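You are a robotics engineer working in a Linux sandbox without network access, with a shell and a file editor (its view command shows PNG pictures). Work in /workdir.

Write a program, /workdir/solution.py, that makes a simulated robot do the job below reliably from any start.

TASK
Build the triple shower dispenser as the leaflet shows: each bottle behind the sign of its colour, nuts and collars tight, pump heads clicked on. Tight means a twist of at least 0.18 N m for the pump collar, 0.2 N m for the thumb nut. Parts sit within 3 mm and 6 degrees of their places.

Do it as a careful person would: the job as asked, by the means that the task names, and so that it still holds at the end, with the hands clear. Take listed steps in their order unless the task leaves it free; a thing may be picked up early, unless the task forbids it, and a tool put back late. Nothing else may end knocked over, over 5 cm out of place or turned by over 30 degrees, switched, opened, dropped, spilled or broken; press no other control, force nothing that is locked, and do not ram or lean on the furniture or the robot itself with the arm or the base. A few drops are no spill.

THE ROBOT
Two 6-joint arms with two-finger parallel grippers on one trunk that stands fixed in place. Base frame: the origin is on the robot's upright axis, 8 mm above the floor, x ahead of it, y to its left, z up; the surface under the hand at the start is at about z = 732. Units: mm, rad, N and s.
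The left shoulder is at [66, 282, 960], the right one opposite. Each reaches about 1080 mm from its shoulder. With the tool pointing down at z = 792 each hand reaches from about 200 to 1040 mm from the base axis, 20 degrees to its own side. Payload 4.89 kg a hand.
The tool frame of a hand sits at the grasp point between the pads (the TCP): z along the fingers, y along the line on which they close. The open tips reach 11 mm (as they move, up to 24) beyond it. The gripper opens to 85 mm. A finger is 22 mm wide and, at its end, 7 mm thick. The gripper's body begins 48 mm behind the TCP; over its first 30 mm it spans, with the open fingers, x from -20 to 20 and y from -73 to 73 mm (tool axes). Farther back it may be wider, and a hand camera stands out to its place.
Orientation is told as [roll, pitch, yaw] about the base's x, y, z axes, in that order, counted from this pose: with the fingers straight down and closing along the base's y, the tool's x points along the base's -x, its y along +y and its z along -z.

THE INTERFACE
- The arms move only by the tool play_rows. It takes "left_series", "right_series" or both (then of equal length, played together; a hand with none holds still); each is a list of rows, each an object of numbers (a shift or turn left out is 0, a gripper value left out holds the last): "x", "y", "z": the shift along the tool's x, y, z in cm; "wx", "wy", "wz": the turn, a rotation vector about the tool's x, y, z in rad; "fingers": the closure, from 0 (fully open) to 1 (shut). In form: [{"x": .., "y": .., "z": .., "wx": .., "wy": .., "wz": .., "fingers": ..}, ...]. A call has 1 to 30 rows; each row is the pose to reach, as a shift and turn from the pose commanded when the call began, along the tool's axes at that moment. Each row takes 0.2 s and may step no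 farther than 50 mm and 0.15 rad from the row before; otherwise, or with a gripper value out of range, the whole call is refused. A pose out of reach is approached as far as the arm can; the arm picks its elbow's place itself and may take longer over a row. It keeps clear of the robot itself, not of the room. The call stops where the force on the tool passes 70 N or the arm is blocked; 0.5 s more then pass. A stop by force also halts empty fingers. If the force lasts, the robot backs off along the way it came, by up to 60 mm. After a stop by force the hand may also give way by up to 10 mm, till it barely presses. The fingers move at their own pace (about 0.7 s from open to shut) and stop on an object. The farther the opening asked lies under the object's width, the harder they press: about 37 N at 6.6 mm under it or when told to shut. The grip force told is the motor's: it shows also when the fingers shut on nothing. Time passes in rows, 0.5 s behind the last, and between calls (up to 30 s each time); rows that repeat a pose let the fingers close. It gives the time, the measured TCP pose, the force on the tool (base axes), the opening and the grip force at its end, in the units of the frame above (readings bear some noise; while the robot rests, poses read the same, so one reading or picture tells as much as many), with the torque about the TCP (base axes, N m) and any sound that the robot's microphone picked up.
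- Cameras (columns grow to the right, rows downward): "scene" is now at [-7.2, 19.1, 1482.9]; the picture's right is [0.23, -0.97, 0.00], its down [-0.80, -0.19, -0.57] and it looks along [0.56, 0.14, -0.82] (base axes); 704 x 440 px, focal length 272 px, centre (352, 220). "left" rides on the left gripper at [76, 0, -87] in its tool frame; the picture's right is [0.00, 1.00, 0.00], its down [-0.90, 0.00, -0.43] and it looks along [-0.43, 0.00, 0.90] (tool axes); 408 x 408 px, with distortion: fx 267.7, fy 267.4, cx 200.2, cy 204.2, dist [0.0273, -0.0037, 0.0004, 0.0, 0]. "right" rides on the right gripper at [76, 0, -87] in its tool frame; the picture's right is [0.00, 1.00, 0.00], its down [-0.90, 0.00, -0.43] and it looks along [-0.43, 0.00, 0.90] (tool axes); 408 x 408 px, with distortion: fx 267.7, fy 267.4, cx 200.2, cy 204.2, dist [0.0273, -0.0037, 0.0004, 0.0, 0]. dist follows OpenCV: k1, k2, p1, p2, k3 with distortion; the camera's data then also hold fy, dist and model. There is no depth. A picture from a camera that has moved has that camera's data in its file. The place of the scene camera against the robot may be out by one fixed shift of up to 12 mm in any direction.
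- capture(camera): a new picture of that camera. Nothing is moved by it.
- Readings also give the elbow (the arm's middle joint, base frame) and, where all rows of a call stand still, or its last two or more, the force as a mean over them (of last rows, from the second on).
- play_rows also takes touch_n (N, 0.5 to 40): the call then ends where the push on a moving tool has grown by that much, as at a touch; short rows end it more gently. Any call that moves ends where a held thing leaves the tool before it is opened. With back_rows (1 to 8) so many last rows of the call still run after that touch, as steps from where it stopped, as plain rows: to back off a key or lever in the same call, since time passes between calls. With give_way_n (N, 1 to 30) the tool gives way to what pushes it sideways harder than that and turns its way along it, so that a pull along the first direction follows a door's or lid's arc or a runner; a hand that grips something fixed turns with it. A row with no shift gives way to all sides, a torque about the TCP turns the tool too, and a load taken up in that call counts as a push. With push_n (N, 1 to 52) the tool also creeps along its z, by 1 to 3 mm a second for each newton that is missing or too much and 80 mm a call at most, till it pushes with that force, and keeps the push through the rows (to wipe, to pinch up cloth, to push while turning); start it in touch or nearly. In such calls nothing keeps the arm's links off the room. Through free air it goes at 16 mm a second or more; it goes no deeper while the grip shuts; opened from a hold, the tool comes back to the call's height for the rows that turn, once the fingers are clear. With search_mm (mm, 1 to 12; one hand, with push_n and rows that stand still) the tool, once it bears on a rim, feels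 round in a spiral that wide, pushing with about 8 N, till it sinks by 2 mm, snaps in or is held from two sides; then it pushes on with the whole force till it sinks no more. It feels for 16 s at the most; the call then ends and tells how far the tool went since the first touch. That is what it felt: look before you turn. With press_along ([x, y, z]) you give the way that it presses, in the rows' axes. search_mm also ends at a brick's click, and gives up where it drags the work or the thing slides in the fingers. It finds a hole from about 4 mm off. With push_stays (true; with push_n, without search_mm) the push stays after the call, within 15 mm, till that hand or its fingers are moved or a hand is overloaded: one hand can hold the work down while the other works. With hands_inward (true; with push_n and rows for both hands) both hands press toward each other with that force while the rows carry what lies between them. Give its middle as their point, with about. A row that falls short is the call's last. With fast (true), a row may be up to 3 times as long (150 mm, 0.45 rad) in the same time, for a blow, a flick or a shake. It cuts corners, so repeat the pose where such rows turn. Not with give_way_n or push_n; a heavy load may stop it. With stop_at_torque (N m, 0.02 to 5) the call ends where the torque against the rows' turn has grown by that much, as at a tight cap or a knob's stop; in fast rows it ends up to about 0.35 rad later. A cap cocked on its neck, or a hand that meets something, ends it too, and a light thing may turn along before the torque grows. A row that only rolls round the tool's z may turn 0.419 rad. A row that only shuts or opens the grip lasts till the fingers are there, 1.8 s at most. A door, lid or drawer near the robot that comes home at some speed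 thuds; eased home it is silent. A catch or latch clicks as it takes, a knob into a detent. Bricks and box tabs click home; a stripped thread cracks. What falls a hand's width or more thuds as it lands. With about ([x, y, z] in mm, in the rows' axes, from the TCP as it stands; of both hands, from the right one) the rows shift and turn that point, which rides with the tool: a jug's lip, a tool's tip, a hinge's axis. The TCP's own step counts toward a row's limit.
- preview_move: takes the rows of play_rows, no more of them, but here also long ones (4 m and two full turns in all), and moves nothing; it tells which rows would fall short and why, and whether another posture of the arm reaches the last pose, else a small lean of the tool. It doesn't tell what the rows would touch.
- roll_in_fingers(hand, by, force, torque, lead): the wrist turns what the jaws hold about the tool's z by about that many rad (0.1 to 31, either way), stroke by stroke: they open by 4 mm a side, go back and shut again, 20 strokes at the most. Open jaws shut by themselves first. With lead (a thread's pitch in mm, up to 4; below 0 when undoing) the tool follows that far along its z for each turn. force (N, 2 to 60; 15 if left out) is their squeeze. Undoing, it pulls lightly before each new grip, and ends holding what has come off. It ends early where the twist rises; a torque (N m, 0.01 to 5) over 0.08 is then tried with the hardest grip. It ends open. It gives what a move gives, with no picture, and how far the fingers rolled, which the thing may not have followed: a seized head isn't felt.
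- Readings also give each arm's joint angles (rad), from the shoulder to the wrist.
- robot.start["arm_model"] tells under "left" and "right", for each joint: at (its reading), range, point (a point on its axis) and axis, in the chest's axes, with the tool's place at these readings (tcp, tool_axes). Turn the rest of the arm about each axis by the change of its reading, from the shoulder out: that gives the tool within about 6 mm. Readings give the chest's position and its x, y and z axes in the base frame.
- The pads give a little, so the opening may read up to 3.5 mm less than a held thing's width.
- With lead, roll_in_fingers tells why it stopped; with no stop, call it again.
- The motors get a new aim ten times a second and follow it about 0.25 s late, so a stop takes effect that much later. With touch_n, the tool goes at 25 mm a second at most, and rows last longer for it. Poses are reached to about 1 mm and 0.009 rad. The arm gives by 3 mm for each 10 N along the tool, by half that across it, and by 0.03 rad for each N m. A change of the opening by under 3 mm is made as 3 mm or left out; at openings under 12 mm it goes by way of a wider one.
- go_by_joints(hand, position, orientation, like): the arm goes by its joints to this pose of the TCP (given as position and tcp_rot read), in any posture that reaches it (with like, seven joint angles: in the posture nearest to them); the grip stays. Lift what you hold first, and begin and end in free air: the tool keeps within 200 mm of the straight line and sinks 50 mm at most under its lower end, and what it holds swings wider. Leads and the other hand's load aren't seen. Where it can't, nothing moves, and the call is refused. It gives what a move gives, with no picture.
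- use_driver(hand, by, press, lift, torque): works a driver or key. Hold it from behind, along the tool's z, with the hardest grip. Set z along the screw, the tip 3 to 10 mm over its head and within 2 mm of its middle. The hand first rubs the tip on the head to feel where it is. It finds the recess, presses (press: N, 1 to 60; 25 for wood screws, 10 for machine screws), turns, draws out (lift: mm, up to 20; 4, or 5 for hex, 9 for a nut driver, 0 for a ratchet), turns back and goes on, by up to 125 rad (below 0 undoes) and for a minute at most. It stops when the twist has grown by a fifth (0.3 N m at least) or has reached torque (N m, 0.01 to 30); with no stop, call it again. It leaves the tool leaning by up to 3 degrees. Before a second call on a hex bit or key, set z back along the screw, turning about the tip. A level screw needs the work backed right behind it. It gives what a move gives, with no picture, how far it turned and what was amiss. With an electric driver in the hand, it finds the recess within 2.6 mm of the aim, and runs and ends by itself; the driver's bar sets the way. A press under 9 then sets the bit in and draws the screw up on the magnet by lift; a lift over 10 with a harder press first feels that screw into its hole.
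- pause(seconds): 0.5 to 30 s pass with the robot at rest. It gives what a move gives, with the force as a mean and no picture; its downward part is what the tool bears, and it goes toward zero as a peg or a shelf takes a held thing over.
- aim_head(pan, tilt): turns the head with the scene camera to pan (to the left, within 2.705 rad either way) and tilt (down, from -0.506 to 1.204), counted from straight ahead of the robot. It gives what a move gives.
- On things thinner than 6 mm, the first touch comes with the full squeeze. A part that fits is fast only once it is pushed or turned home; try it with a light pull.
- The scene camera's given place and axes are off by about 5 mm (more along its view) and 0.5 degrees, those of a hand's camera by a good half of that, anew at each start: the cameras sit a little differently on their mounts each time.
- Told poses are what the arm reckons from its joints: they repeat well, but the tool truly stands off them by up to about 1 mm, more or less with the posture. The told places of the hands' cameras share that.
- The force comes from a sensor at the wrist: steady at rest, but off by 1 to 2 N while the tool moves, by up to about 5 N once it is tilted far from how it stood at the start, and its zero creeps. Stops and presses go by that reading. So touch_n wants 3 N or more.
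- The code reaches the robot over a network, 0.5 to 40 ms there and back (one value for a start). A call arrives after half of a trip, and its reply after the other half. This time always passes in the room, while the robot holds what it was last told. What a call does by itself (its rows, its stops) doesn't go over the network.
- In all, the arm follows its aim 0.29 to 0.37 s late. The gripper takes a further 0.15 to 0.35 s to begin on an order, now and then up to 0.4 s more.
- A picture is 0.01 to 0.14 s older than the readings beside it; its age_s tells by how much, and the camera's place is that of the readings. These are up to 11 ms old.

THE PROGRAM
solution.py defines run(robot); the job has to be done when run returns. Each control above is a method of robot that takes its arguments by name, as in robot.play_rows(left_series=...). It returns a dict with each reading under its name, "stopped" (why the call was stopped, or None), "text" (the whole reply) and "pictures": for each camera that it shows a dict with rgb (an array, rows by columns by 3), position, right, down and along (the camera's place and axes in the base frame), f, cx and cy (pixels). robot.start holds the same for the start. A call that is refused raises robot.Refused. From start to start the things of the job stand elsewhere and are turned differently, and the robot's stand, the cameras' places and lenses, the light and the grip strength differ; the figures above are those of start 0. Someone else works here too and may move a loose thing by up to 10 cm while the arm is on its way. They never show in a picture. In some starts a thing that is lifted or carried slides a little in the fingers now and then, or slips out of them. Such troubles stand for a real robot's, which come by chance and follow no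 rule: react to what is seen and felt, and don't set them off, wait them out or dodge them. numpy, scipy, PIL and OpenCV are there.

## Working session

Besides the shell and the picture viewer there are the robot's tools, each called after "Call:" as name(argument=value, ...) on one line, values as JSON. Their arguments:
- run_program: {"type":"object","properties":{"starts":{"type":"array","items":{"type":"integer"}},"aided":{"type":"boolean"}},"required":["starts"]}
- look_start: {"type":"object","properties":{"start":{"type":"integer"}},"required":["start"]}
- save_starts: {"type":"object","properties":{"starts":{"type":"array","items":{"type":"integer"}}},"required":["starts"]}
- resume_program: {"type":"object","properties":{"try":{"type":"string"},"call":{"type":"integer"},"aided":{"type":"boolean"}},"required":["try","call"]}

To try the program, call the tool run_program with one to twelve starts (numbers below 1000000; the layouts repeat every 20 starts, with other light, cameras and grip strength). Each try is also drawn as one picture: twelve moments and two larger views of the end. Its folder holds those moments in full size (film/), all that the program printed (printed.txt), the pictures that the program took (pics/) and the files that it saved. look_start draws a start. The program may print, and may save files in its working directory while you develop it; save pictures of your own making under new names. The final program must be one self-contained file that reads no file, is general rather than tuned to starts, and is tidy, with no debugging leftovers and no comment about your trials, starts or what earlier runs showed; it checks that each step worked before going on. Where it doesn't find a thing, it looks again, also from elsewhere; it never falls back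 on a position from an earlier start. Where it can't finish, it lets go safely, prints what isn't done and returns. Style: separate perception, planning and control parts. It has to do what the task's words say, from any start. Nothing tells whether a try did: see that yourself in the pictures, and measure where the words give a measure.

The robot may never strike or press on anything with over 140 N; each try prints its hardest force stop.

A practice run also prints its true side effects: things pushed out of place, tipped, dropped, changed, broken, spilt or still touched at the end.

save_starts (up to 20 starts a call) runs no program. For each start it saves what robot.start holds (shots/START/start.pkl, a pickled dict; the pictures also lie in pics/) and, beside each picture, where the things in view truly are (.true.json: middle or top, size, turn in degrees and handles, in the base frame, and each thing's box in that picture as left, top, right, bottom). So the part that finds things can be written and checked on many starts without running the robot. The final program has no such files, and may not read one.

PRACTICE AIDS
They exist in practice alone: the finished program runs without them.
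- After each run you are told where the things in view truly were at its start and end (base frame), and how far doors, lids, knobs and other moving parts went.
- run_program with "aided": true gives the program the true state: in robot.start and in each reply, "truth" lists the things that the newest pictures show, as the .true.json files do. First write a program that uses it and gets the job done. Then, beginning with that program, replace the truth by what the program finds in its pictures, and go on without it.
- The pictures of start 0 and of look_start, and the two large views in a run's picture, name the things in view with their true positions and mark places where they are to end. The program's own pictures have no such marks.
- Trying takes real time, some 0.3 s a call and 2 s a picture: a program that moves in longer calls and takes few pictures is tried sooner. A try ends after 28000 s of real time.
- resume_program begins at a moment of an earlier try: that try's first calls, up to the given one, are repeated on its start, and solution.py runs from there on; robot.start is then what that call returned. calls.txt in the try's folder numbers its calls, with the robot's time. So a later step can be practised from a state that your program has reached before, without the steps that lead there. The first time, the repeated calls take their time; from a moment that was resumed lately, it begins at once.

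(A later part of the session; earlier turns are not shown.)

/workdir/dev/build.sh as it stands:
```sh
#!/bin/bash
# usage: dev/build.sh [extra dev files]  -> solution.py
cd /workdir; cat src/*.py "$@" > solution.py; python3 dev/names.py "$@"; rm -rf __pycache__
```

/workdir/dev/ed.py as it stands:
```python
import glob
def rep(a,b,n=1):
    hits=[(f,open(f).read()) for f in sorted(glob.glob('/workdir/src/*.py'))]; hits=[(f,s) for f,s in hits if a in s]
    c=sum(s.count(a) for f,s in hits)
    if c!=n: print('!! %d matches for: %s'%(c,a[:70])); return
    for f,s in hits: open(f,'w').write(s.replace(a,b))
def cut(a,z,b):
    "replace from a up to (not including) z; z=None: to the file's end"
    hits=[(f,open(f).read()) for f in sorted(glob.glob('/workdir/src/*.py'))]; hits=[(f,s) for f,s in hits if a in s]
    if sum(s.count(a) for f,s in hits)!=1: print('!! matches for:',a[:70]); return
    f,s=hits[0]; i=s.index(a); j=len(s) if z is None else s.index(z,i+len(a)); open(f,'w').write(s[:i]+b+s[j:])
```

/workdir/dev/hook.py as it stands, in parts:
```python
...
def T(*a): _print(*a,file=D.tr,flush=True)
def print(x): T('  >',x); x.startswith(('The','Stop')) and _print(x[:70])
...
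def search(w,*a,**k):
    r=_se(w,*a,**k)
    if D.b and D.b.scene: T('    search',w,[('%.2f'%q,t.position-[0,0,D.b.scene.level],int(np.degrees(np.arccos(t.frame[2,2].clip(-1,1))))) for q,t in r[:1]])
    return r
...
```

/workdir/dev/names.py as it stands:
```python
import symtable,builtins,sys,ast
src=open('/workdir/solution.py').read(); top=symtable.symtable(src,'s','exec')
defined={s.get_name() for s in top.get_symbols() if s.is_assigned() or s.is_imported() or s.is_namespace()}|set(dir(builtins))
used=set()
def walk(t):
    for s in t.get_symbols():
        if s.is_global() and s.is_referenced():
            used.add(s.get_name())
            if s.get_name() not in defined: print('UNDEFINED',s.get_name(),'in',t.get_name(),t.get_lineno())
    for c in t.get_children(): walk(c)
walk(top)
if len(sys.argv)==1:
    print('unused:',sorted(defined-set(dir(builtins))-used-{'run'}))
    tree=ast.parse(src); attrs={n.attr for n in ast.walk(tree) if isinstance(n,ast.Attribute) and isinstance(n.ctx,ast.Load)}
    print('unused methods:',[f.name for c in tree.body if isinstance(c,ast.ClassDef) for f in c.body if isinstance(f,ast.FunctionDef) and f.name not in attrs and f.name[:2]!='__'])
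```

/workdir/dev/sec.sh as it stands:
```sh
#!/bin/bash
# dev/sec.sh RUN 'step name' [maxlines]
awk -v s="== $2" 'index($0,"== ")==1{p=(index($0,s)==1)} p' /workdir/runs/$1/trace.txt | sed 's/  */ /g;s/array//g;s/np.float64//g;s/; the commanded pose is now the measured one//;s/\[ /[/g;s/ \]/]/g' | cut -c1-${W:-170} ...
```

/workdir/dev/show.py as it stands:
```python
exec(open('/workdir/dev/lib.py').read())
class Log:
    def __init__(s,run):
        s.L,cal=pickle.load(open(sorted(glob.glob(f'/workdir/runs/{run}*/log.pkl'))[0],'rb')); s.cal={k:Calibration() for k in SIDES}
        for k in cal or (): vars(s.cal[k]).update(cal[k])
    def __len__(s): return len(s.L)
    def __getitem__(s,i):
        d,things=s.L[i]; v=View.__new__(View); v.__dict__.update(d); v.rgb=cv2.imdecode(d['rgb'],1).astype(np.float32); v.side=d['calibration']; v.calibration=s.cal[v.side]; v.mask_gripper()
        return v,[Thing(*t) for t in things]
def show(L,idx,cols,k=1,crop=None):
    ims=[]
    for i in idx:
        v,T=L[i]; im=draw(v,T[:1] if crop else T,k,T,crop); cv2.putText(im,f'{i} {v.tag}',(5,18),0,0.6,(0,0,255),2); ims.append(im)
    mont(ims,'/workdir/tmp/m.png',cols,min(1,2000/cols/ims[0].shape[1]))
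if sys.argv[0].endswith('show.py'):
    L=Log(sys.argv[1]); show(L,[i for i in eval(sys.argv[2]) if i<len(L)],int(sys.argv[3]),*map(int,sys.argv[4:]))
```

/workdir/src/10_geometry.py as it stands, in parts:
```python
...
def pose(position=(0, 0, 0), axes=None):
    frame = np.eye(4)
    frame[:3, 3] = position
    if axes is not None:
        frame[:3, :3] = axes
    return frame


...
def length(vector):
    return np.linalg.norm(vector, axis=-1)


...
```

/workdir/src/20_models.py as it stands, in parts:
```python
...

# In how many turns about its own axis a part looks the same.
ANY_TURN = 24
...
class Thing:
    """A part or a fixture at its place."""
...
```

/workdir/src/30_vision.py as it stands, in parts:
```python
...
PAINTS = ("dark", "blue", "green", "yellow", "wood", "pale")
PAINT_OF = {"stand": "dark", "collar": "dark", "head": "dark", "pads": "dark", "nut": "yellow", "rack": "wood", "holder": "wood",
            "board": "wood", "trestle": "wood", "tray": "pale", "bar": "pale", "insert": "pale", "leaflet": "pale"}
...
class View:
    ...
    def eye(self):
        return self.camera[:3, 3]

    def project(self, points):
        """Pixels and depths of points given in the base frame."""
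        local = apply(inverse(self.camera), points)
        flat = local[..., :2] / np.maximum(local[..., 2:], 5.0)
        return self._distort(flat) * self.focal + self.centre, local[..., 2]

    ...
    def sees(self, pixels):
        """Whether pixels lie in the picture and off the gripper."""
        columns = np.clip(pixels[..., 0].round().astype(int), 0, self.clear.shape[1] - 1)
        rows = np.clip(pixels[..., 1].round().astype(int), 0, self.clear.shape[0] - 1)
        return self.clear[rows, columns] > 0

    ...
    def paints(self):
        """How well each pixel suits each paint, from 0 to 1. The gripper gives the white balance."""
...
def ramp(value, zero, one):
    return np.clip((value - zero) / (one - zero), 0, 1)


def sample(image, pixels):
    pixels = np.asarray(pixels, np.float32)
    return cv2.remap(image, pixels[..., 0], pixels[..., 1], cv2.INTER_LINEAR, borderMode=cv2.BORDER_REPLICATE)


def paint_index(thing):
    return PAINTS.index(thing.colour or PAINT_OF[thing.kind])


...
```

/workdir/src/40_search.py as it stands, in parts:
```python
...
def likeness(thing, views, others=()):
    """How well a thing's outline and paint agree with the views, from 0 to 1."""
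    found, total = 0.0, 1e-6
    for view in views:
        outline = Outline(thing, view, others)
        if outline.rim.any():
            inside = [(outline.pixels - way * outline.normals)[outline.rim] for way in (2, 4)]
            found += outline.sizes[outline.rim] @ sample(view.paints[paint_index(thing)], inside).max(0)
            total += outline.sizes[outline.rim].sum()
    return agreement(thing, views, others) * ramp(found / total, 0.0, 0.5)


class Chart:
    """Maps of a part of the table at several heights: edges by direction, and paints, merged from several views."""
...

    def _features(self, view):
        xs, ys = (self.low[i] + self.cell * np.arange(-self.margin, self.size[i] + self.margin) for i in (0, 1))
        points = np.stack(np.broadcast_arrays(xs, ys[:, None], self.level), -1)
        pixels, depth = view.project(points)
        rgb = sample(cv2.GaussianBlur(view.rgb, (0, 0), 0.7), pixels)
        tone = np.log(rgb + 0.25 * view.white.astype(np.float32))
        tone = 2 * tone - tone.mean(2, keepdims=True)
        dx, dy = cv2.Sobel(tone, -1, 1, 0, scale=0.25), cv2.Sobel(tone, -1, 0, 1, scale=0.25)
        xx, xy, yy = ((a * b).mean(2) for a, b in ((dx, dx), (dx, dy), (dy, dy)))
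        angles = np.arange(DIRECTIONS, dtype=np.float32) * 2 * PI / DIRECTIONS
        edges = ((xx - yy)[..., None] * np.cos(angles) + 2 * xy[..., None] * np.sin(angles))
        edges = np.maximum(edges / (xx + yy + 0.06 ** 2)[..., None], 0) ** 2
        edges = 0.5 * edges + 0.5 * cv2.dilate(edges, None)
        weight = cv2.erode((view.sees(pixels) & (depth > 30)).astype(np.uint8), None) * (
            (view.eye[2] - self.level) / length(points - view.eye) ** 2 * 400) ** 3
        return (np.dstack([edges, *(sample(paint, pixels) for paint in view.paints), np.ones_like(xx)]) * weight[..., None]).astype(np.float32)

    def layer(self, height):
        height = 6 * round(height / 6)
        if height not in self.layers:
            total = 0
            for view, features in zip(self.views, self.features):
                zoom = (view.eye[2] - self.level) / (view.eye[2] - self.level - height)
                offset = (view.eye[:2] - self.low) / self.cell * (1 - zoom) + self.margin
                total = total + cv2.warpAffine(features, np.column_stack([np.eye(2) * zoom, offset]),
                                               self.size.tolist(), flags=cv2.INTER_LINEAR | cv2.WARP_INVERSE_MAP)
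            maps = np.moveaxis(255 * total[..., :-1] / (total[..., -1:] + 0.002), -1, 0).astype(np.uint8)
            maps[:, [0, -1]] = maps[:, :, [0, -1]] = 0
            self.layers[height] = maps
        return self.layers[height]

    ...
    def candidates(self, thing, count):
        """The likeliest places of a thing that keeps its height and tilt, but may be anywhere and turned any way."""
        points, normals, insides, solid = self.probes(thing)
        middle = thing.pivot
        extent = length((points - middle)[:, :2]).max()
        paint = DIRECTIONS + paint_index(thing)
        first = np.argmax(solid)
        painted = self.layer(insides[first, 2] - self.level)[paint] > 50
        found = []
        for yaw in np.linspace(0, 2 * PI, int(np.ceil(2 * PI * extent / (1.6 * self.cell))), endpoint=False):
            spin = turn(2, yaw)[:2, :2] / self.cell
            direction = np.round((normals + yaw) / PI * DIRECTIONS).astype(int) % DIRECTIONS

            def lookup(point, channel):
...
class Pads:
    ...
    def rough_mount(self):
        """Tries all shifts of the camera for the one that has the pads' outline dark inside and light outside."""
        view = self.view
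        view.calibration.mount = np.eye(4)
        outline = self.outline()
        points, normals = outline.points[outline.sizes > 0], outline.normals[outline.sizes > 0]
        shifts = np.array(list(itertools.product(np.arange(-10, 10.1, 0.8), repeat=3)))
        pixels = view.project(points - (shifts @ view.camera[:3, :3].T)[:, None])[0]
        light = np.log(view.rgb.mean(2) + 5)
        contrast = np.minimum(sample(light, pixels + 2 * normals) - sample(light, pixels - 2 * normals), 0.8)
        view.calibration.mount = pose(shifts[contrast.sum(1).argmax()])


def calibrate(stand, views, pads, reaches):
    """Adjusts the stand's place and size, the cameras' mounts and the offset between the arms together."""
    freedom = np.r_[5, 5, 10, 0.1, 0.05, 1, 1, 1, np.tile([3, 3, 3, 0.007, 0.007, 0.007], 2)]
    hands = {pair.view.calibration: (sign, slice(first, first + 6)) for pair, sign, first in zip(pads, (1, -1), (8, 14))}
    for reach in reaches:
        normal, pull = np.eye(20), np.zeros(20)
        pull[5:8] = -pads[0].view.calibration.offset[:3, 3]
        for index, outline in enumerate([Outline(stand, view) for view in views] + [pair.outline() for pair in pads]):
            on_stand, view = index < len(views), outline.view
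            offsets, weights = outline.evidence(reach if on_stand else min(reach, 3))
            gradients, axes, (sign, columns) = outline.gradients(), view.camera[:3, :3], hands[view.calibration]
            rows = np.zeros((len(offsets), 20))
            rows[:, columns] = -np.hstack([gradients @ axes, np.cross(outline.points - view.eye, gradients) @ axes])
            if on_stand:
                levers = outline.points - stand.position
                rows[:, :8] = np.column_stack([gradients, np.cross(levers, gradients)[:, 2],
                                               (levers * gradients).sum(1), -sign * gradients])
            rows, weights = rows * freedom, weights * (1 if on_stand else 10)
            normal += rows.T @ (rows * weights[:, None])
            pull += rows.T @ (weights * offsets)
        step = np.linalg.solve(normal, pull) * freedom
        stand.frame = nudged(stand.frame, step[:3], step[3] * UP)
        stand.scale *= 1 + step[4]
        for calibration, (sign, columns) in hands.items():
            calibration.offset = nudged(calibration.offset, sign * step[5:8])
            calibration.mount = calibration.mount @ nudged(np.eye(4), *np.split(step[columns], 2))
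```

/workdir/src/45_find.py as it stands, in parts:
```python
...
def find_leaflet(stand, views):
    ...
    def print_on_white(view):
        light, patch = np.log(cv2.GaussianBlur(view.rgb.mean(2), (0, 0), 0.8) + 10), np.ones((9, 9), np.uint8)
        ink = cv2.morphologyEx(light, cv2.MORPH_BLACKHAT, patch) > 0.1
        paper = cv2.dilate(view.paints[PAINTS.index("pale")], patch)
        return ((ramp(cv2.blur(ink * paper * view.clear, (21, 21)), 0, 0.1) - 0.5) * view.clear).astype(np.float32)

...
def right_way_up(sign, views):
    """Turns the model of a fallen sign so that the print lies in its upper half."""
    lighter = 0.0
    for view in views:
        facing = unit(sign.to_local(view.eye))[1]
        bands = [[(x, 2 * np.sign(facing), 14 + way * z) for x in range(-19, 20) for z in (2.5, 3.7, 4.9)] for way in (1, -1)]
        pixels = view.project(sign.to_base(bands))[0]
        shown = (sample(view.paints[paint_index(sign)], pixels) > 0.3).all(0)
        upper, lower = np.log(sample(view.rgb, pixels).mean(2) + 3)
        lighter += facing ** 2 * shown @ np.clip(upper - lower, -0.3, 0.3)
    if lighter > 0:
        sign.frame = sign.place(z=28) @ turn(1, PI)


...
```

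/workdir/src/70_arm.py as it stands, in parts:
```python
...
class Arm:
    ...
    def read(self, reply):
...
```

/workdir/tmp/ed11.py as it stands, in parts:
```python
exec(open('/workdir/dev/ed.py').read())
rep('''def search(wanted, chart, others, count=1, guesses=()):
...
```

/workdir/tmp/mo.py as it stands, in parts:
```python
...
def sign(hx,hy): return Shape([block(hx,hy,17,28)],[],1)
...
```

```bash
cd /workdir; ls -la runs/029*; cat runs/029_start111/printed.txt runs/029_start111/trace.txt; tail -3 runs/029_start111/calls.txt | cut -c1-200; free -m; nproc; df -h /workdir /tmp; cat /sys/fs/cgroup/memory.max /sys/fs/cgroup/memory.events 2>/dev/null; ps aux --sort=-rss | head -5 | cut -c1-150
```

```text
runs/029_start100:
total 116
drwxr-xr-x  4 agent agent   4096 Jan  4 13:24 .
drwxr-xr-x 80 agent agent   4096 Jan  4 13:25 ..
drwxr-xr-x  2 agent agent   4096 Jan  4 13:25 .link
drwxr-xr-x  2 agent agent   4096 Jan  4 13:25 pics
-rw-r--r--  1 agent agent      0 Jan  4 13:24 printed.txt
-rw-r--r--  1 agent agent 101849 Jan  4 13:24 solution.py
-rw-r--r--  1 agent agent      0 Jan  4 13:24 trace.txt

runs/029_start101:
total 116
drwxr-xr-x  4 agent agent   4096 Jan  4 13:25 .
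drwxr-xr-x 80 agent agent   4096 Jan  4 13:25 ..
drwxr-xr-x  2 agent agent   4096 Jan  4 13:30 .link
drwxr-xr-x  2 agent agent   4096 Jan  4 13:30 pics
-rw-r--r--  1 agent agent      0 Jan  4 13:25 printed.txt
-rw-r--r--  1 agent agent 101849 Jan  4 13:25 solution.py
-rw-r--r--  1 agent agent      0 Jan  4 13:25 trace.txt

runs/029_start102:
total 116
drwxr-xr-x  4 agent agent   4096 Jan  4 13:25 .
drwxr-xr-x 80 agent agent   4096 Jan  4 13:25 ..
drwxr-xr-x  2 agent agent   4096 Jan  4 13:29 .link
drwxr-xr-x  2 agent agent   4096 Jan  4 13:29 pics
-rw-r--r--  1 agent agent      0 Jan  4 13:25 printed.txt
-rw-r--r--  1 agent agent 101849 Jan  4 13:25 solution.py
-rw-r--r--  1 agent agent      0 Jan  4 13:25 trace.txt

runs/029_start103:
total 116
drwxr-xr-x  4 agent agent   4096 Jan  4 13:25 .
drwxr-xr-x 80 agent agent   4096 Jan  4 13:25 ..
drwxr-xr-x  2 agent agent   4096 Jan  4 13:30 .link
drwxr-xr-x  2 agent agent   4096 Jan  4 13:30 pics
-rw-r--r--  1 agent agent      0 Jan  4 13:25 printed.txt
-rw-r--r--  1 agent agent 101849 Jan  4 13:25 solution.py
-rw-r--r--  1 agent agent      0 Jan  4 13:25 trace.txt

runs/029_start109:
total 116
drwxr-xr-x  4 agent agent   4096 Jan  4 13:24 .
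drwxr-xr-x 80 agent agent   4096 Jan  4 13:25 ..
drwxr-xr-x  2 agent agent   4096 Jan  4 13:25 .link
drwxr-xr-x  2 agent agent   4096 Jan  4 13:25 pics
-rw-r--r--  1 agent agent      0 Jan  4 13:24 printed.txt
-rw-r--r--  1 agent agent 101849 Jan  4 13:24 solution.py
-rw-r--r--  1 agent agent      0 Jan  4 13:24 trace.txt

runs/029_start110:
total 116
drwxr-xr-x  4 agent agent   4096 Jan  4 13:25 .
drwxr-xr-x 80 agent agent   4096 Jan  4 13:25 ..
drwxr-xr-x  2 agent agent   4096 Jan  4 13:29 .link
drwxr-xr-x  2 agent agent   4096 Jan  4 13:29 pics
-rw-r--r--  1 agent agent      0 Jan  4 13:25 printed.txt
-rw-r--r--  1 agent agent 101849 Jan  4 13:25 solution.py
-rw-r--r--  1 agent agent      0 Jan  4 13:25 trace.txt

runs/029_start111:
total 1512
drwxr-xr-x  4 agent agent    4096 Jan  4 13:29 .
drwxr-xr-x 80 agent agent    4096 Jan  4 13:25 ..
-rw-r--r--  1 agent agent    1157 Jan  1  1970 calls.txt
drwxr-xr-x  2 agent agent    4096 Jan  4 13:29 film
-rw-r--r--  1 agent agent 1422780 Jan  1  1970 film.png
drwxr-xr-x  2 agent agent    4096 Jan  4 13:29 pics
-rw-r--r--  1 agent agent       0 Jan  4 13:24 printed.txt
-rw-r--r--  1 agent agent  101849 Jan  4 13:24 solution.py
-rw-r--r--  1 agent agent       0 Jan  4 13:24 trace.txt

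runs/029_start112:
total 116
drwxr-xr-x  4 agent agent   4096 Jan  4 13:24 .
drwxr-xr-x 80 agent agent   4096 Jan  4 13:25 ..
drwxr-xr-x  2 agent agent   4096 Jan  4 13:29 .link
drwxr-xr-x  2 agent agent   4096 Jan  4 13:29 pics
-rw-r--r--  1 agent agent      0 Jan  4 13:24 printed.txt
-rw-r--r--  1 agent agent 101849 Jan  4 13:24 solution.py
-rw-r--r--  1 agent agent      0 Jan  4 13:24 trace.txt

runs/029_start113:
total 116
drwxr-xr-x  4 agent agent   4096 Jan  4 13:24 .
drwxr-xr-x 80 agent agent   4096 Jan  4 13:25 ..
drwxr-xr-x  2 agent agent   4096 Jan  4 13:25 .link
drwxr-xr-x  2 agent agent   4096 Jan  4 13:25 pics
-rw-r--r--  1 agent agent      0 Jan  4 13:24 printed.txt
-rw-r--r--  1 agent agent 101849 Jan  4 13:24 solution.py
-rw-r--r--  1 agent agent      0 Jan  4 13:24 trace.txt

runs/029_start114:
total 116
drwxr-xr-x  4 agent agent   4096 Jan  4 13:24 .
drwxr-xr-x 80 agent agent   4096 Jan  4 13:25 ..
drwxr-xr-x  2 agent agent   4096 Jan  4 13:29 .link
drwxr-xr-x  2 agent agent   4096 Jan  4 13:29 pics
-rw-r--r--  1 agent agent      0 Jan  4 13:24 printed.txt
-rw-r--r--  1 agent agent 101849 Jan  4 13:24 solution.py
-rw-r--r--  1 agent agent      0 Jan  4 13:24 trace.txt

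runs/029_start115:
total 1620
drwxr-xr-x  4 agent agent    4096 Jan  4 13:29 .
drwxr-xr-x 80 agent agent    4096 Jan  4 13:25 ..
-rw-r--r--  1 agent agent    1157 Jan  1  1970 calls.txt
drwxr-xr-x  2 agent agent    4096 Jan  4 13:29 film
-rw-r--r--  1 agent agent 1532500 Jan  1  1970 film.png
drwxr-xr-x  2 agent agent    4096 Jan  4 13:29 pics
-rw-r--r--  1 agent agent       0 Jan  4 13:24 printed.txt
-rw-r--r--  1 agent agent  101849 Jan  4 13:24 solution.py
-rw-r--r--  1 agent agent       0 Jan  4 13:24 trace.txt

runs/029_start125:
total 116
drwxr-xr-x  4 agent agent   4096 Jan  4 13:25 .
drwxr-xr-x 80 agent agent   4096 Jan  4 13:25 ..
drwxr-xr-x  2 agent agent   4096 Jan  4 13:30 .link
drwxr-xr-x  2 agent agent   4096 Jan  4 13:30 pics
-rw-r--r--  1 agent agent      0 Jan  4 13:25 printed.txt
-rw-r--r--  1 agent agent 101849 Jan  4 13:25 solution.py
-rw-r--r--  1 agent agent      0 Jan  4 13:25 trace.txt
63 96.0 s play_rows
64 97.0 s pause
65 97.0 s capture
               total        used        free      shared  buff/cache   available
Mem:            3984         326        3720          13         122        3658
Swap:              0           0           0
2
Filesystem      Size  Used Avail Use% Mounted on
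/dev/vda        252G  3.6G   78G   5% /
/dev/vda        252G  3.6G   78G   5% /
USER       PID %CPU %MEM    VSZ   RSS TTY      STAT START   TIME COMMAND
root         1  0.2  0.3  67500 14576 ?        S<Ll 02:26   1:58 /process_api --firecracker-init --addr 0.0.0.0:2024 --max-ws-buffer-size 32768 --bloc
agent     8341  0.0  0.1   7112  4232 ?        R    13:36   0:00 ps aux --sort=-rss
agent     8343  0.0  0.0   7696  3384 ?        S    13:36   0:00 cut -c1-150
```

```bash
cd /workdir && cat src/30_vision.py; cat dev/tkit.py; head -22 src/10_geometry.py
```

```text
# =============================================================================
# PERCEPTION: the models' edges are matched with edges in the hand cameras' pictures
# =============================================================================
NEARBY = np.array([3, 3, 0, 0, 0, 0.03])
ON_TABLE = np.array([20, 20, 0, 0, 0, 0.5])
UPRIGHT = np.array([20, 20, 10, 0, 0, 0.5])
ANY_WAY = np.array([20, 20, 10, 0.3, 0.3, 0.5])
WIDE, MEDIUM, FINE = (20, 14, 10, 7, 5, 3, 2, 2), (8, 5, 3, 2, 2), (3, 2, 2)
PAINTS = ("dark", "blue", "green", "yellow", "wood", "pale")
PAINT_OF = {"stand": "dark", "collar": "dark", "head": "dark", "pads": "dark", "nut": "yellow", "rack": "wood", "holder": "wood",
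            "board": "wood", "trestle": "wood", "tray": "pale", "bar": "pale", "insert": "pale", "leaflet": "pale"}


class Calibration:
    """How a hand's camera truly sits on its mount, and how far the hand stands off its told place."""

    def __init__(self):
        self.mount, self.offset = np.eye(4), np.eye(4)


class View:
    """A picture from a hand camera, with the places of the camera and of its hand."""

    def __init__(self, picture, told_tool, opening, calibration):
        self.picture, self.told_tool, self.opening, self.calibration = picture, told_tool, opening, calibration
        self.rgb = np.asarray(picture["rgb"], np.float32)
        axes = np.column_stack([picture[key] for key in ("right", "down", "along")])
        self.told = pose(picture["position"], Rotation.from_matrix(axes).as_matrix())
        self.focal = np.array([picture["f"], picture.get("fy", picture["f"])])
        self.centre = np.array([picture["cx"], picture["cy"]])
        self.distortion = np.array(picture.get("dist", np.zeros(5)), float)
        self.mask_gripper()

    def mask_gripper(self):
        self.clear = np.zeros(self.rgb.shape[:2], np.uint8)
        self.clear[3:-3, 3:-3] = 1
        for corners in fingers_and_palm(self.opening):
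            outline = cv2.convexHull(self.project(apply(self.tool, corners))[0].round().astype(np.int32))
            cv2.fillConvexPoly(self.clear, outline, 0)
            cv2.polylines(self.clear, [outline], True, 0, 5)
        black = np.median(self.rgb[self.clear == 0], axis=0) + 3
        self.white = black / black.mean() * np.percentile(self.rgb[self.clear > 0].mean(1), 80)

    @property
    def camera(self):
        return self.calibration.offset @ self.told @ self.calibration.mount

    @property
    def tool(self):
        return self.calibration.offset @ self.told_tool

    @property
    def eye(self):
        return self.camera[:3, 3]

    def project(self, points):
        """Pixels and depths of points given in the base frame."""
        local = apply(inverse(self.camera), points)
        flat = local[..., :2] / np.maximum(local[..., 2:], 5.0)
        return self._distort(flat) * self.focal + self.centre, local[..., 2]

    def _distort(self, flat):
        k1, k2, p1, p2, k3 = self.distortion
        x, y = flat[..., 0], flat[..., 1]
        r2 = np.minimum(x * x + y * y, 2.0)
        radial = 1 + r2 * (k1 + r2 * (k2 + r2 * k3))
        return np.stack([x * radial + 2 * p1 * x * y + p2 * (r2 + 2 * x * x),
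                         y * radial + p1 * (r2 + 2 * y * y) + 2 * p2 * x * y], -1)

    def sees(self, pixels):
        """Whether pixels lie in the picture and off the gripper."""
        columns = np.clip(pixels[..., 0].round().astype(int), 0, self.clear.shape[1] - 1)
        rows = np.clip(pixels[..., 1].round().astype(int), 0, self.clear.shape[0] - 1)
        return self.clear[rows, columns] > 0

    def tones(self):
        """The picture with its hues smoothed and strengthened."""
        grey = self.rgb.mean(2, keepdims=True)
        return grey + 2.6 * cv2.GaussianBlur(self.rgb - grey, (0, 0), 0.8)

    def paints(self):
        """How well each pixel suits each paint, from 0 to 1. The gripper gives the white balance."""
        red, green, blue = np.moveaxis(np.log((cv2.GaussianBlur(self.rgb, (0, 0), 0.7) + 3) / self.white), -1, 0)
        warm, gold, light = red - green, green - blue, (red + green + blue) / 3
        grey = ramp(np.hypot(warm, gold), 0.42, 0.27)
        return np.stack([grey * ramp(light, -0.3, -0.6),
                         ramp(warm + gold, -0.2, -0.4) * ramp(gold, 0, -0.1),
                         ramp(warm, -0.15, -0.3) * ramp(gold, -0.05, 0.1),
                         ramp(2 * gold - warm, 0.4, 0.7) * ramp(warm, -0.15, -0.05),
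                         ramp(warm + gold, 0.25, 0.45) * ramp(warm, 0.02, 0.12),
                         grey * ramp(light, -0.9, -0.55)]).astype(np.float32)


def ramp(value, zero, one):
    return np.clip((value - zero) / (one - zero), 0, 1)


def sample(image, pixels):
    pixels = np.asarray(pixels, np.float32)
    return cv2.remap(image, pixels[..., 0], pixels[..., 1], cv2.INTER_LINEAR, borderMode=cv2.BORDER_REPLICATE)


def paint_index(thing):
    return PAINTS.index(thing.colour or PAINT_OF[thing.kind])


class Outline:
    """The edge points of a thing that one view shows."""

    def __init__(self, thing, view, others=(), masked=True):
        shape, eye = thing.shape, thing.to_local(view.eye)
        sight = eye - shape.points
        front_a, front_b = (sight * shape.normal_a).sum(1) > 0, (sight * shape.normal_b).sum(1) > 0
        index = np.flatnonzero((front_a != front_b) | (shape.sharp & front_a))
        points = thing.to_base(shape.points[index])
        pixels, depth = view.project(points)
        keep = (depth > 20) & (view.sees(pixels) if masked else True)
        if keep.any():
            keep[keep] = ~shape.hides(eye, shape.points[index[keep]])
        for other in others:
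            if other is not thing and keep.any():
                keep[keep] = ~other.hides(view.eye, points[keep])
        index, points, pixels, depth = index[keep], points[keep], pixels[keep], depth[keep]
        axes = thing.frame[:3, :3]
        along = view.project(points + 0.5 * shape.tangents[index] @ axes.T)[0] - pixels
        normals = unit(along)[:, ::-1] * (1, -1)
        outward = view.project(points + 0.5 * (shape.normal_a + shape.normal_b)[index] @ axes.T)[0] - pixels
        self.normals = normals * np.where((normals * outward).sum(1) < 0, -1, 1)[:, None]
        self.index, self.points, self.pixels, self.depth = index, points, pixels, depth
        self.thing, self.view, self.rim = thing, view, (front_a != front_b)[index]
        self.sizes = 2 * length(along) * shape.sizes[index] * thing.scale

    def gradients(self):
        """How many pixels each point moves along its normal for a shift of 1 mm along each base axis."""
        flat = (self.pixels - self.view.centre) / self.view.focal
        local = np.column_stack([self.normals, -(self.normals * flat).sum(1)])
        return (local * self.view.focal[0] / self.depth[:, None]) @ self.view.camera[:3, :3].T

    def match(self, reach):
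        """For each point the best edge within reach: its offset (pixels), its strength, and how well its paints suit."""
        if not len(self.points):
            return np.zeros((3, 0))
        steps = np.arange(-np.ceil(2 * reach) - 5, np.ceil(2 * reach) + 6) / 2
        line = self.pixels[:, None] + steps[:, None] * self.normals[:, None]
        aside = (self.normals[:, ::-1] * (1, -1))[:, None]
        tones = sum(sample(self.view.tones, line[:, 2:-2] + way * aside) for way in (-1.8, 0, 1.8)) / 3
        strength = length(tones[:, 4:] - tones[:, :-4]) / np.sqrt(3)
        before, here, after = strength[:, :-2], strength[:, 1:-1], strength[:, 2:]
        steps = steps[5:-5]
        worth = np.sqrt(here) * np.exp(-0.7 * (steps / reach) ** 2) * ((here >= before) & (here > after))
        suits = np.ones_like(worth)
        if reach > 3:
            paint = sample(self.view.paints[paint_index(self.thing)], line)
            suits = 0.12 + 0.88 * self.rim[:, None] * paint[:, :-10] * (1 - 0.8 * paint[:, 10:])
        worth = worth * suits
        best = np.arange(len(worth)), worth.argmax(1)
        bend = np.maximum(2 * here[best] - before[best] - after[best], 1e-6)
        offsets = steps[best[1]] + np.clip(0.25 * (after[best] - before[best]) / bend, -0.25, 0.25)
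        return offsets, here[best] * (worth[best] > 0), suits[best]

    def evidence(self, reach):
        """The offsets to the picture's edges, with a robust weight for each."""
        offsets, strength, suits = self.match(reach)
        trust = suits * strength ** 2 / (strength ** 2 + 10.0 ** 2) / (1 + (offsets / (0.38 * reach)) ** 2)
        return offsets, trust * self.sizes * np.where(self.rim, 1.0, 0.5)


def fit(thing, views, freedom, others=(), reaches=MEDIUM, axes=None, riders=()):
    """Moves a thing, with all that rides on it, onto its edges in the views.

    The freedom tells how far it may be off, in mm and rad, along and about the given axes (else the base's).
    """
    axes = np.eye(3) if axes is None else axes
    freedom, moved = np.asarray(freedom, float), np.zeros(6)
    for reach in reaches:
        normal, pull = np.eye(6), -moved
        pivot = thing.pivot
        for view, member in itertools.product(views, (thing, *riders)):
            outline = Outline(member, view, others)
            offsets, weights = outline.evidence(reach)
            gradients = outline.gradients()
            rows = np.hstack([gradients @ axes, np.cross(outline.points - pivot, gradients) @ axes]) * freedom
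            normal = normal + 0.5 * rows.T @ (rows * weights[:, None])
            pull = pull + 0.5 * rows.T @ (weights * offsets)
        step = np.linalg.solve(normal, pull)
        moved = moved + step
        move, spin = (step * freedom).reshape(2, 3) @ axes.T
        if SYMMETRY.get(thing.kind) == ANY_TURN:
            spin = spin - thing.frame[:3, 2] * (thing.frame[:3, 2] @ spin)
        for member in (thing, *riders):
            member.frame = nudged(member.frame, move, spin, pivot)
    return agreement(thing, views, others, riders)


def agreement(thing, views, others=(), riders=()):
    """The share of a thing's visible outline that lies on edges in the pictures."""
    found, total = 0.0, 10.0
    for view, member in itertools.product(views, (thing, *riders)):
        outline = Outline(member, view, others)
        offsets, strength, _ = outline.match(2.5)
        sizes, spread = outline.sizes * np.where(outline.rim, 1.0, 0.3), np.hypot(0.8, 0.4 * view.focal[0] / outline.depth)
        found += sizes @ (np.clip(strength / 6 - 0.3, 0, 1) * np.exp(-0.5 * (offsets / spread) ** 2))
        total += sizes.sum()
    return found / total


import sys; args=sys.argv[1:]; sys.argv=['x']
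exec(open('/workdir/dev/show.py').read())
L=Log(args[0]); n=min(i for i in range(len(L)) if L.L[i][1]); V=[L[i][0] for i in range(n-18,n-10)]; T=L[n][1]
for t in T: print(t,t.position.round(),round(np.degrees(bearing(t.frame[:3,0]))),'%.2f'%t.frame[2,2],'%.2f'%likeness(t,nearest_views(t,V),T))
cv2.imwrite('/workdir/tmp/m.png',ortho(V,[t for t in T if t.kind=='stand'][0].position[2],T,1.3))
import functools
import itertools
from typing import NamedTuple

import cv2
import numpy as np
from scipy.spatial import ConvexHull
from scipy.spatial.transform import Rotation

# =============================================================================
# GEOMETRY: poses are 4 x 4 matrices, lengths are in mm
# =============================================================================
PI = np.pi
UP = np.array([0.0, 0.0, 1.0])
SIDES = ("left", "right")


def pose(position=(0, 0, 0), axes=None):
    frame = np.eye(4)
    frame[:3, 3] = position
    if axes is not None:
        frame[:3, :3] = axes
```

```bash
cd /workdir && grep -n 'paints\|\.rgb' src/*.py | cut -c1-170; cat > tmp/e.py <<'EOF'
exec(open('/workdir/dev/ed.py').read())
rep("""        self.rgb = np.asarray(picture["rgb"], np.float32)
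""","")
rep("""    @property
    def camera(self):""","""    @property
    def rgb(self):
        return np.asarray(self.picture["rgb"], np.float32)

    @property
    def camera(self):""")
rep("suits each paint, from 0 to 1. The","suits each paint, from 0 to 255. The")
cut("        return np.stack([grey * ramp(light, -0.3, -0.6),","\n\ndef ramp","""        paints = (grey * ramp(light, -0.3, -0.6),
                  ramp(warm + gold, -0.2, -0.4) * ramp(gold, 0, -0.1),
                  ramp(warm, -0.15, -0.3) * ramp(gold, -0.05, 0.1),
                  ramp(2 * gold - warm, 0.4, 0.7) * ramp(warm, -0.15, -0.05),
                  ramp(warm + gold, 0.25, 0.45) * ramp(warm, 0.02, 0.12),
                  grey * ramp(light, -0.9, -0.55))
        return {name: (255 * paint).astype(np.uint8) for name, paint in zip(PAINTS, paints)}

    def painted(self, paint, pixels):
        return sample(self.paints[paint], pixels) / np.float32(255)
""")
cut("def paint_index(thing):","class Outline:","")
cut('PAINT_OF = {"stand"','\n\nclass Calibration','')
rep("""# In how many turns about""","""PAINT_OF = {"stand": "dark", "collar": "dark", "head": "dark", "pads": "dark", "nut": "yellow",
            "rack": "wood", "holder": "wood", "board": "wood", "trestle": "wood",
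            "tray": "pale", "bar": "pale", "insert": "pale", "leaflet": "pale"}
# In how many turns about""")
rep("""    @property
    def position(self):""","""    @property
    def paint(self):
        return self.colour or PAINT_OF[self.kind]

    @property
    def position(self):""")
rep("sample(self.view.paints[paint_index(self.thing)], line)","self.view.painted(self.thing.paint, line)")
rep("sample(view.paints[paint_index(thing)], inside)","view.painted(thing.paint, inside)")
rep("sample(view.paints[paint_index(sign)], pixels)","view.painted(sign.paint, pixels)")
rep("DIRECTIONS + paint_index(thing)","DIRECTIONS + PAINTS.index(thing.paint)")
rep("""cv2.dilate(view.paints[PAINTS.index("pale")], patch)""","""cv2.dilate(view.paints["pale"], patch) / 255""")
cut("    def _features(self, view):","        rgb = sample(cv2.Gauss","""    def _features(self, view):
        \"\"\"The weighted maps of what one view shows of the table, and the cell at their corner.\"\"\"
        xs, ys = (self.low[i] + self.cell * np.arange(-self.margin, self.size[i] + self.margin) for i in (0, 1))
        points = np.stack(np.broadcast_arrays(xs, ys[:, None], self.level), -1)
        pixels, depth = view.project(points)
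        shown = cv2.erode((view.sees(pixels) & (depth > 30)).astype(np.uint8), None)
        left, top, width, height = cv2.boundingRect(shown)
        points, pixels, shown = (image[top:top + height + 1, left:left + width + 1] for image in (points, pixels, shown))
""")
cut("        weight = cv2.erode((view.sees","    def layer(","""        weight = shown * ((view.eye[2] - self.level) / length(points - view.eye) ** 2 * 400) ** 3
        maps = np.dstack([edges, *(view.painted(paint, pixels) for paint in PAINTS), np.ones_like(xx)])
        return maps * weight[..., None].astype(np.float32), np.array([left, top]) - self.margin

""")
rep("for view, features in zip(self.views, self.features):","for view, (features, corner) in zip(self.views, self.features):")
rep("(1 - zoom) + self.margin","(1 - zoom) - corner")
rep("""                total = total + cv2.warpAffine(features, np.column_stack([np.eye(2) * zoom, offset]),
                                               self.size""","""                total += cv2.warpAffine(features, np.column_stack([np.eye(2) * zoom, offset]),
                                        self.size""")
rep("""            maps = np.moveaxis(255 * total[..., :-1] / (total[..., -1:] + 0.002), -1, 0).astype(np.uint8)""","""            total *= 255 / (total[..., -1:] + 0.002)
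            maps = np.moveaxis(total[..., :-1], -1, 0).astype(np.uint8)""")
cut("""        view = self.view
        view.calibration.mount = np.eye(4)""","\n\ndef calibrate","""        def contrast(shifts):
            pixels = view.project(points - (shifts @ view.camera[:3, :3].T)[:, None])[0]
            return np.minimum(sample(light, pixels + 2 * normals) - sample(light, pixels - 2 * normals), 0.8).sum(1)

        view = self.view
        view.calibration.mount = np.eye(4)
        outline, light = self.outline(), np.log(view.rgb.mean(2) + 5)
        points, normals = outline.points[outline.sizes > 0], outline.normals[outline.sizes > 0]
        shifts = np.array(list(itertools.product(np.arange(-10, 10.1, 0.8), repeat=3)))
        view.calibration.mount = pose(shifts[np.hstack([contrast(some) for some in np.split(shifts, 26)]).argmax()])
""")
EOF
python3 tmp/e.py; sed -i "s/v.rgb=cv2.imdecode(d\['rgb'\],1).astype(np.float32)/v.picture=dict(rgb=cv2.imdecode(d['rgb'],1))/" dev/show.py; python3 dev/tmem.py; W=150 dev/sec.sh 028_start106 tray 6
```

```text
src/30_vision.py:26:        self.rgb = np.asarray(picture["rgb"], np.float32)
src/30_vision.py:35:        self.clear = np.zeros(self.rgb.shape[:2], np.uint8)
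src/30_vision.py:41:        black = np.median(self.rgb[self.clear == 0], axis=0) + 3
src/30_vision.py:42:        self.white = black / black.mean() * np.percentile(self.rgb[self.clear > 0].mean(1), 80)
src/30_vision.py:79:        grey = self.rgb.mean(2, keepdims=True)
src/30_vision.py:80:        return grey + 2.6 * cv2.GaussianBlur(self.rgb - grey, (0, 0), 0.8)
src/30_vision.py:83:    def paints(self):
src/30_vision.py:85:        red, green, blue = np.moveaxis(np.log((cv2.GaussianBlur(self.rgb, (0, 0), 0.7) + 3) / self.white), -1, 0)
src/30_vision.py:142:        """For each point the best edge within reach: its offset (pixels), its strength, and how well its paints suit."""
src/30_vision.py:155:            paint = sample(self.view.paints[paint_index(self.thing)], line)
src/40_search.py:14:            found += outline.sizes[outline.rim] @ sample(view.paints[paint_index(thing)], inside).max(0)
src/40_search.py:20:    """Maps of a part of the table at several heights: edges by direction, and paints, merged from several views."""
src/40_search.py:33:        rgb = sample(cv2.GaussianBlur(view.rgb, (0, 0), 0.7), pixels)
src/40_search.py:44:        return (np.dstack([edges, *(sample(paint, pixels) for paint in view.paints), np.ones_like(xx)]) * weight[..., None]).astype(np.float32)
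src/40_search.py:113:        first, blend = views[0], np.percentile([view.rgb for view in views], 70, axis=0)
src/40_search.py:130:        light = np.log(view.rgb.mean(2) + 5)
src/45_find.py:35:        light, patch = np.log(cv2.GaussianBlur(view.rgb.mean(2), (0, 0), 0.8) + 10), np.ones((9, 9), np.uint8)
src/45_find.py:37:        paper = cv2.dilate(view.paints[PAINTS.index("pale")], patch)
src/45_find.py:112:        shown = (sample(view.paints[paint_index(sign)], pixels) > 0.3).all(0)
src/45_find.py:113:        upper, lower = np.log(sample(view.rgb, pixels).mean(2) + 3)
import peak 93 now 93 t1
views peak 107 now 107 t1
pads peak 136 now 136 t1
rough peak 137 now 137 t1
stand peak 169 now 169 t5
cal peak 210 now 210 t6
leaf peak 210 now 210 t9
kit peak 255 now 180 t41
[('stand', 528.6, 31.7, 738.0), ('leaflet', 681.8, -36.2, 738.0), ('rack', 574.1, -225.2, 738.0), ('holder', 312.0, 277.9, 738.0), ('bar', 366.4, -21.5, 751.7), ('blue bottle', 533.4, 306.6, 737.0), ('yellow bottle', 575.9, 401.1, 738.0), ('green bottle', 520.1, 227.9, 736.8), ('tray', 394.3, 255.0, 752.7), ('collar', 462.0, -319.2, 738.0), ('collar', 449.2, -185.8, 738.0), ('collar', 468.2, -240.7, 738.0), ('nut', 289.2, -107.1, 737.0), ('nut', 276.2, -265.2, 736.6), ('head', 367.4, -190.5, 746.4), ('head', 378.4, -267.8, 748.2), ('head', 379.2, -322.9, 748.2), ('board', 368.1, -269.3, 738.0), ('insert', 564.8, -172.1, 746.4), ('insert', 574.0, -225.5, 746.4), ('insert', 582.9, -278.5, 745.8), ('trestle', 366.4, -21.5, 736.5)]
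tumbled peak 287 now 180 t106
== tray view 18 call 67 t 100 real 102
 search tray [('0.83', ([398.1, 256.8, 0.]), 0)]
 pick left at [398.1 256.8 0.] up 0 cost 0.6 tilt 0 lift 30 
 sight [1. -0.1 -0.8] [0. 0. -0.] like 0.96 0.85
 held 2.9/2.7 t175.4
 hold 0.94 [0.5 -0.1 -0.2] [0.1 -0.7 -0.] 
```

```bash
cd /workdir && cat > tmp/t.py <<'EOF'
import sys; sys.argv=['x']
exec(open('/workdir/dev/show.py').read())
L=Log('028_start105'); v,T=L[146]
c=Chart([v,L[145][0]],738,(2000,2000),(2360,2360),2.0); print([f[0].shape for f in c.features]); print(search(T[0],c,T[1:],2))
c=Chart([v,L[145][0],L[147][0]],738,(260,-340),(620,20),2.0); print([(q,t.position) for q,t in search(Thing('head',np.eye(4),T[0].scale),c,[t for t in T if t.kind!='head'],3)])
EOF
python3 tmp/t.py; dev/build.sh dev/hook.py; rm -rf runs/029*
```

```text
[(1, 1, 15), (1, 1, 15)]
[]
[(np.float64(0.823427243793135), array([ 436.71, -161.39,  764.37])), (np.float64(0.7781052003068413), array([ 415.35, -281.38,  752.37])), (np.float64(0.4512473928196776), array([ 432.9 , -137.35,  757.84]))]
```

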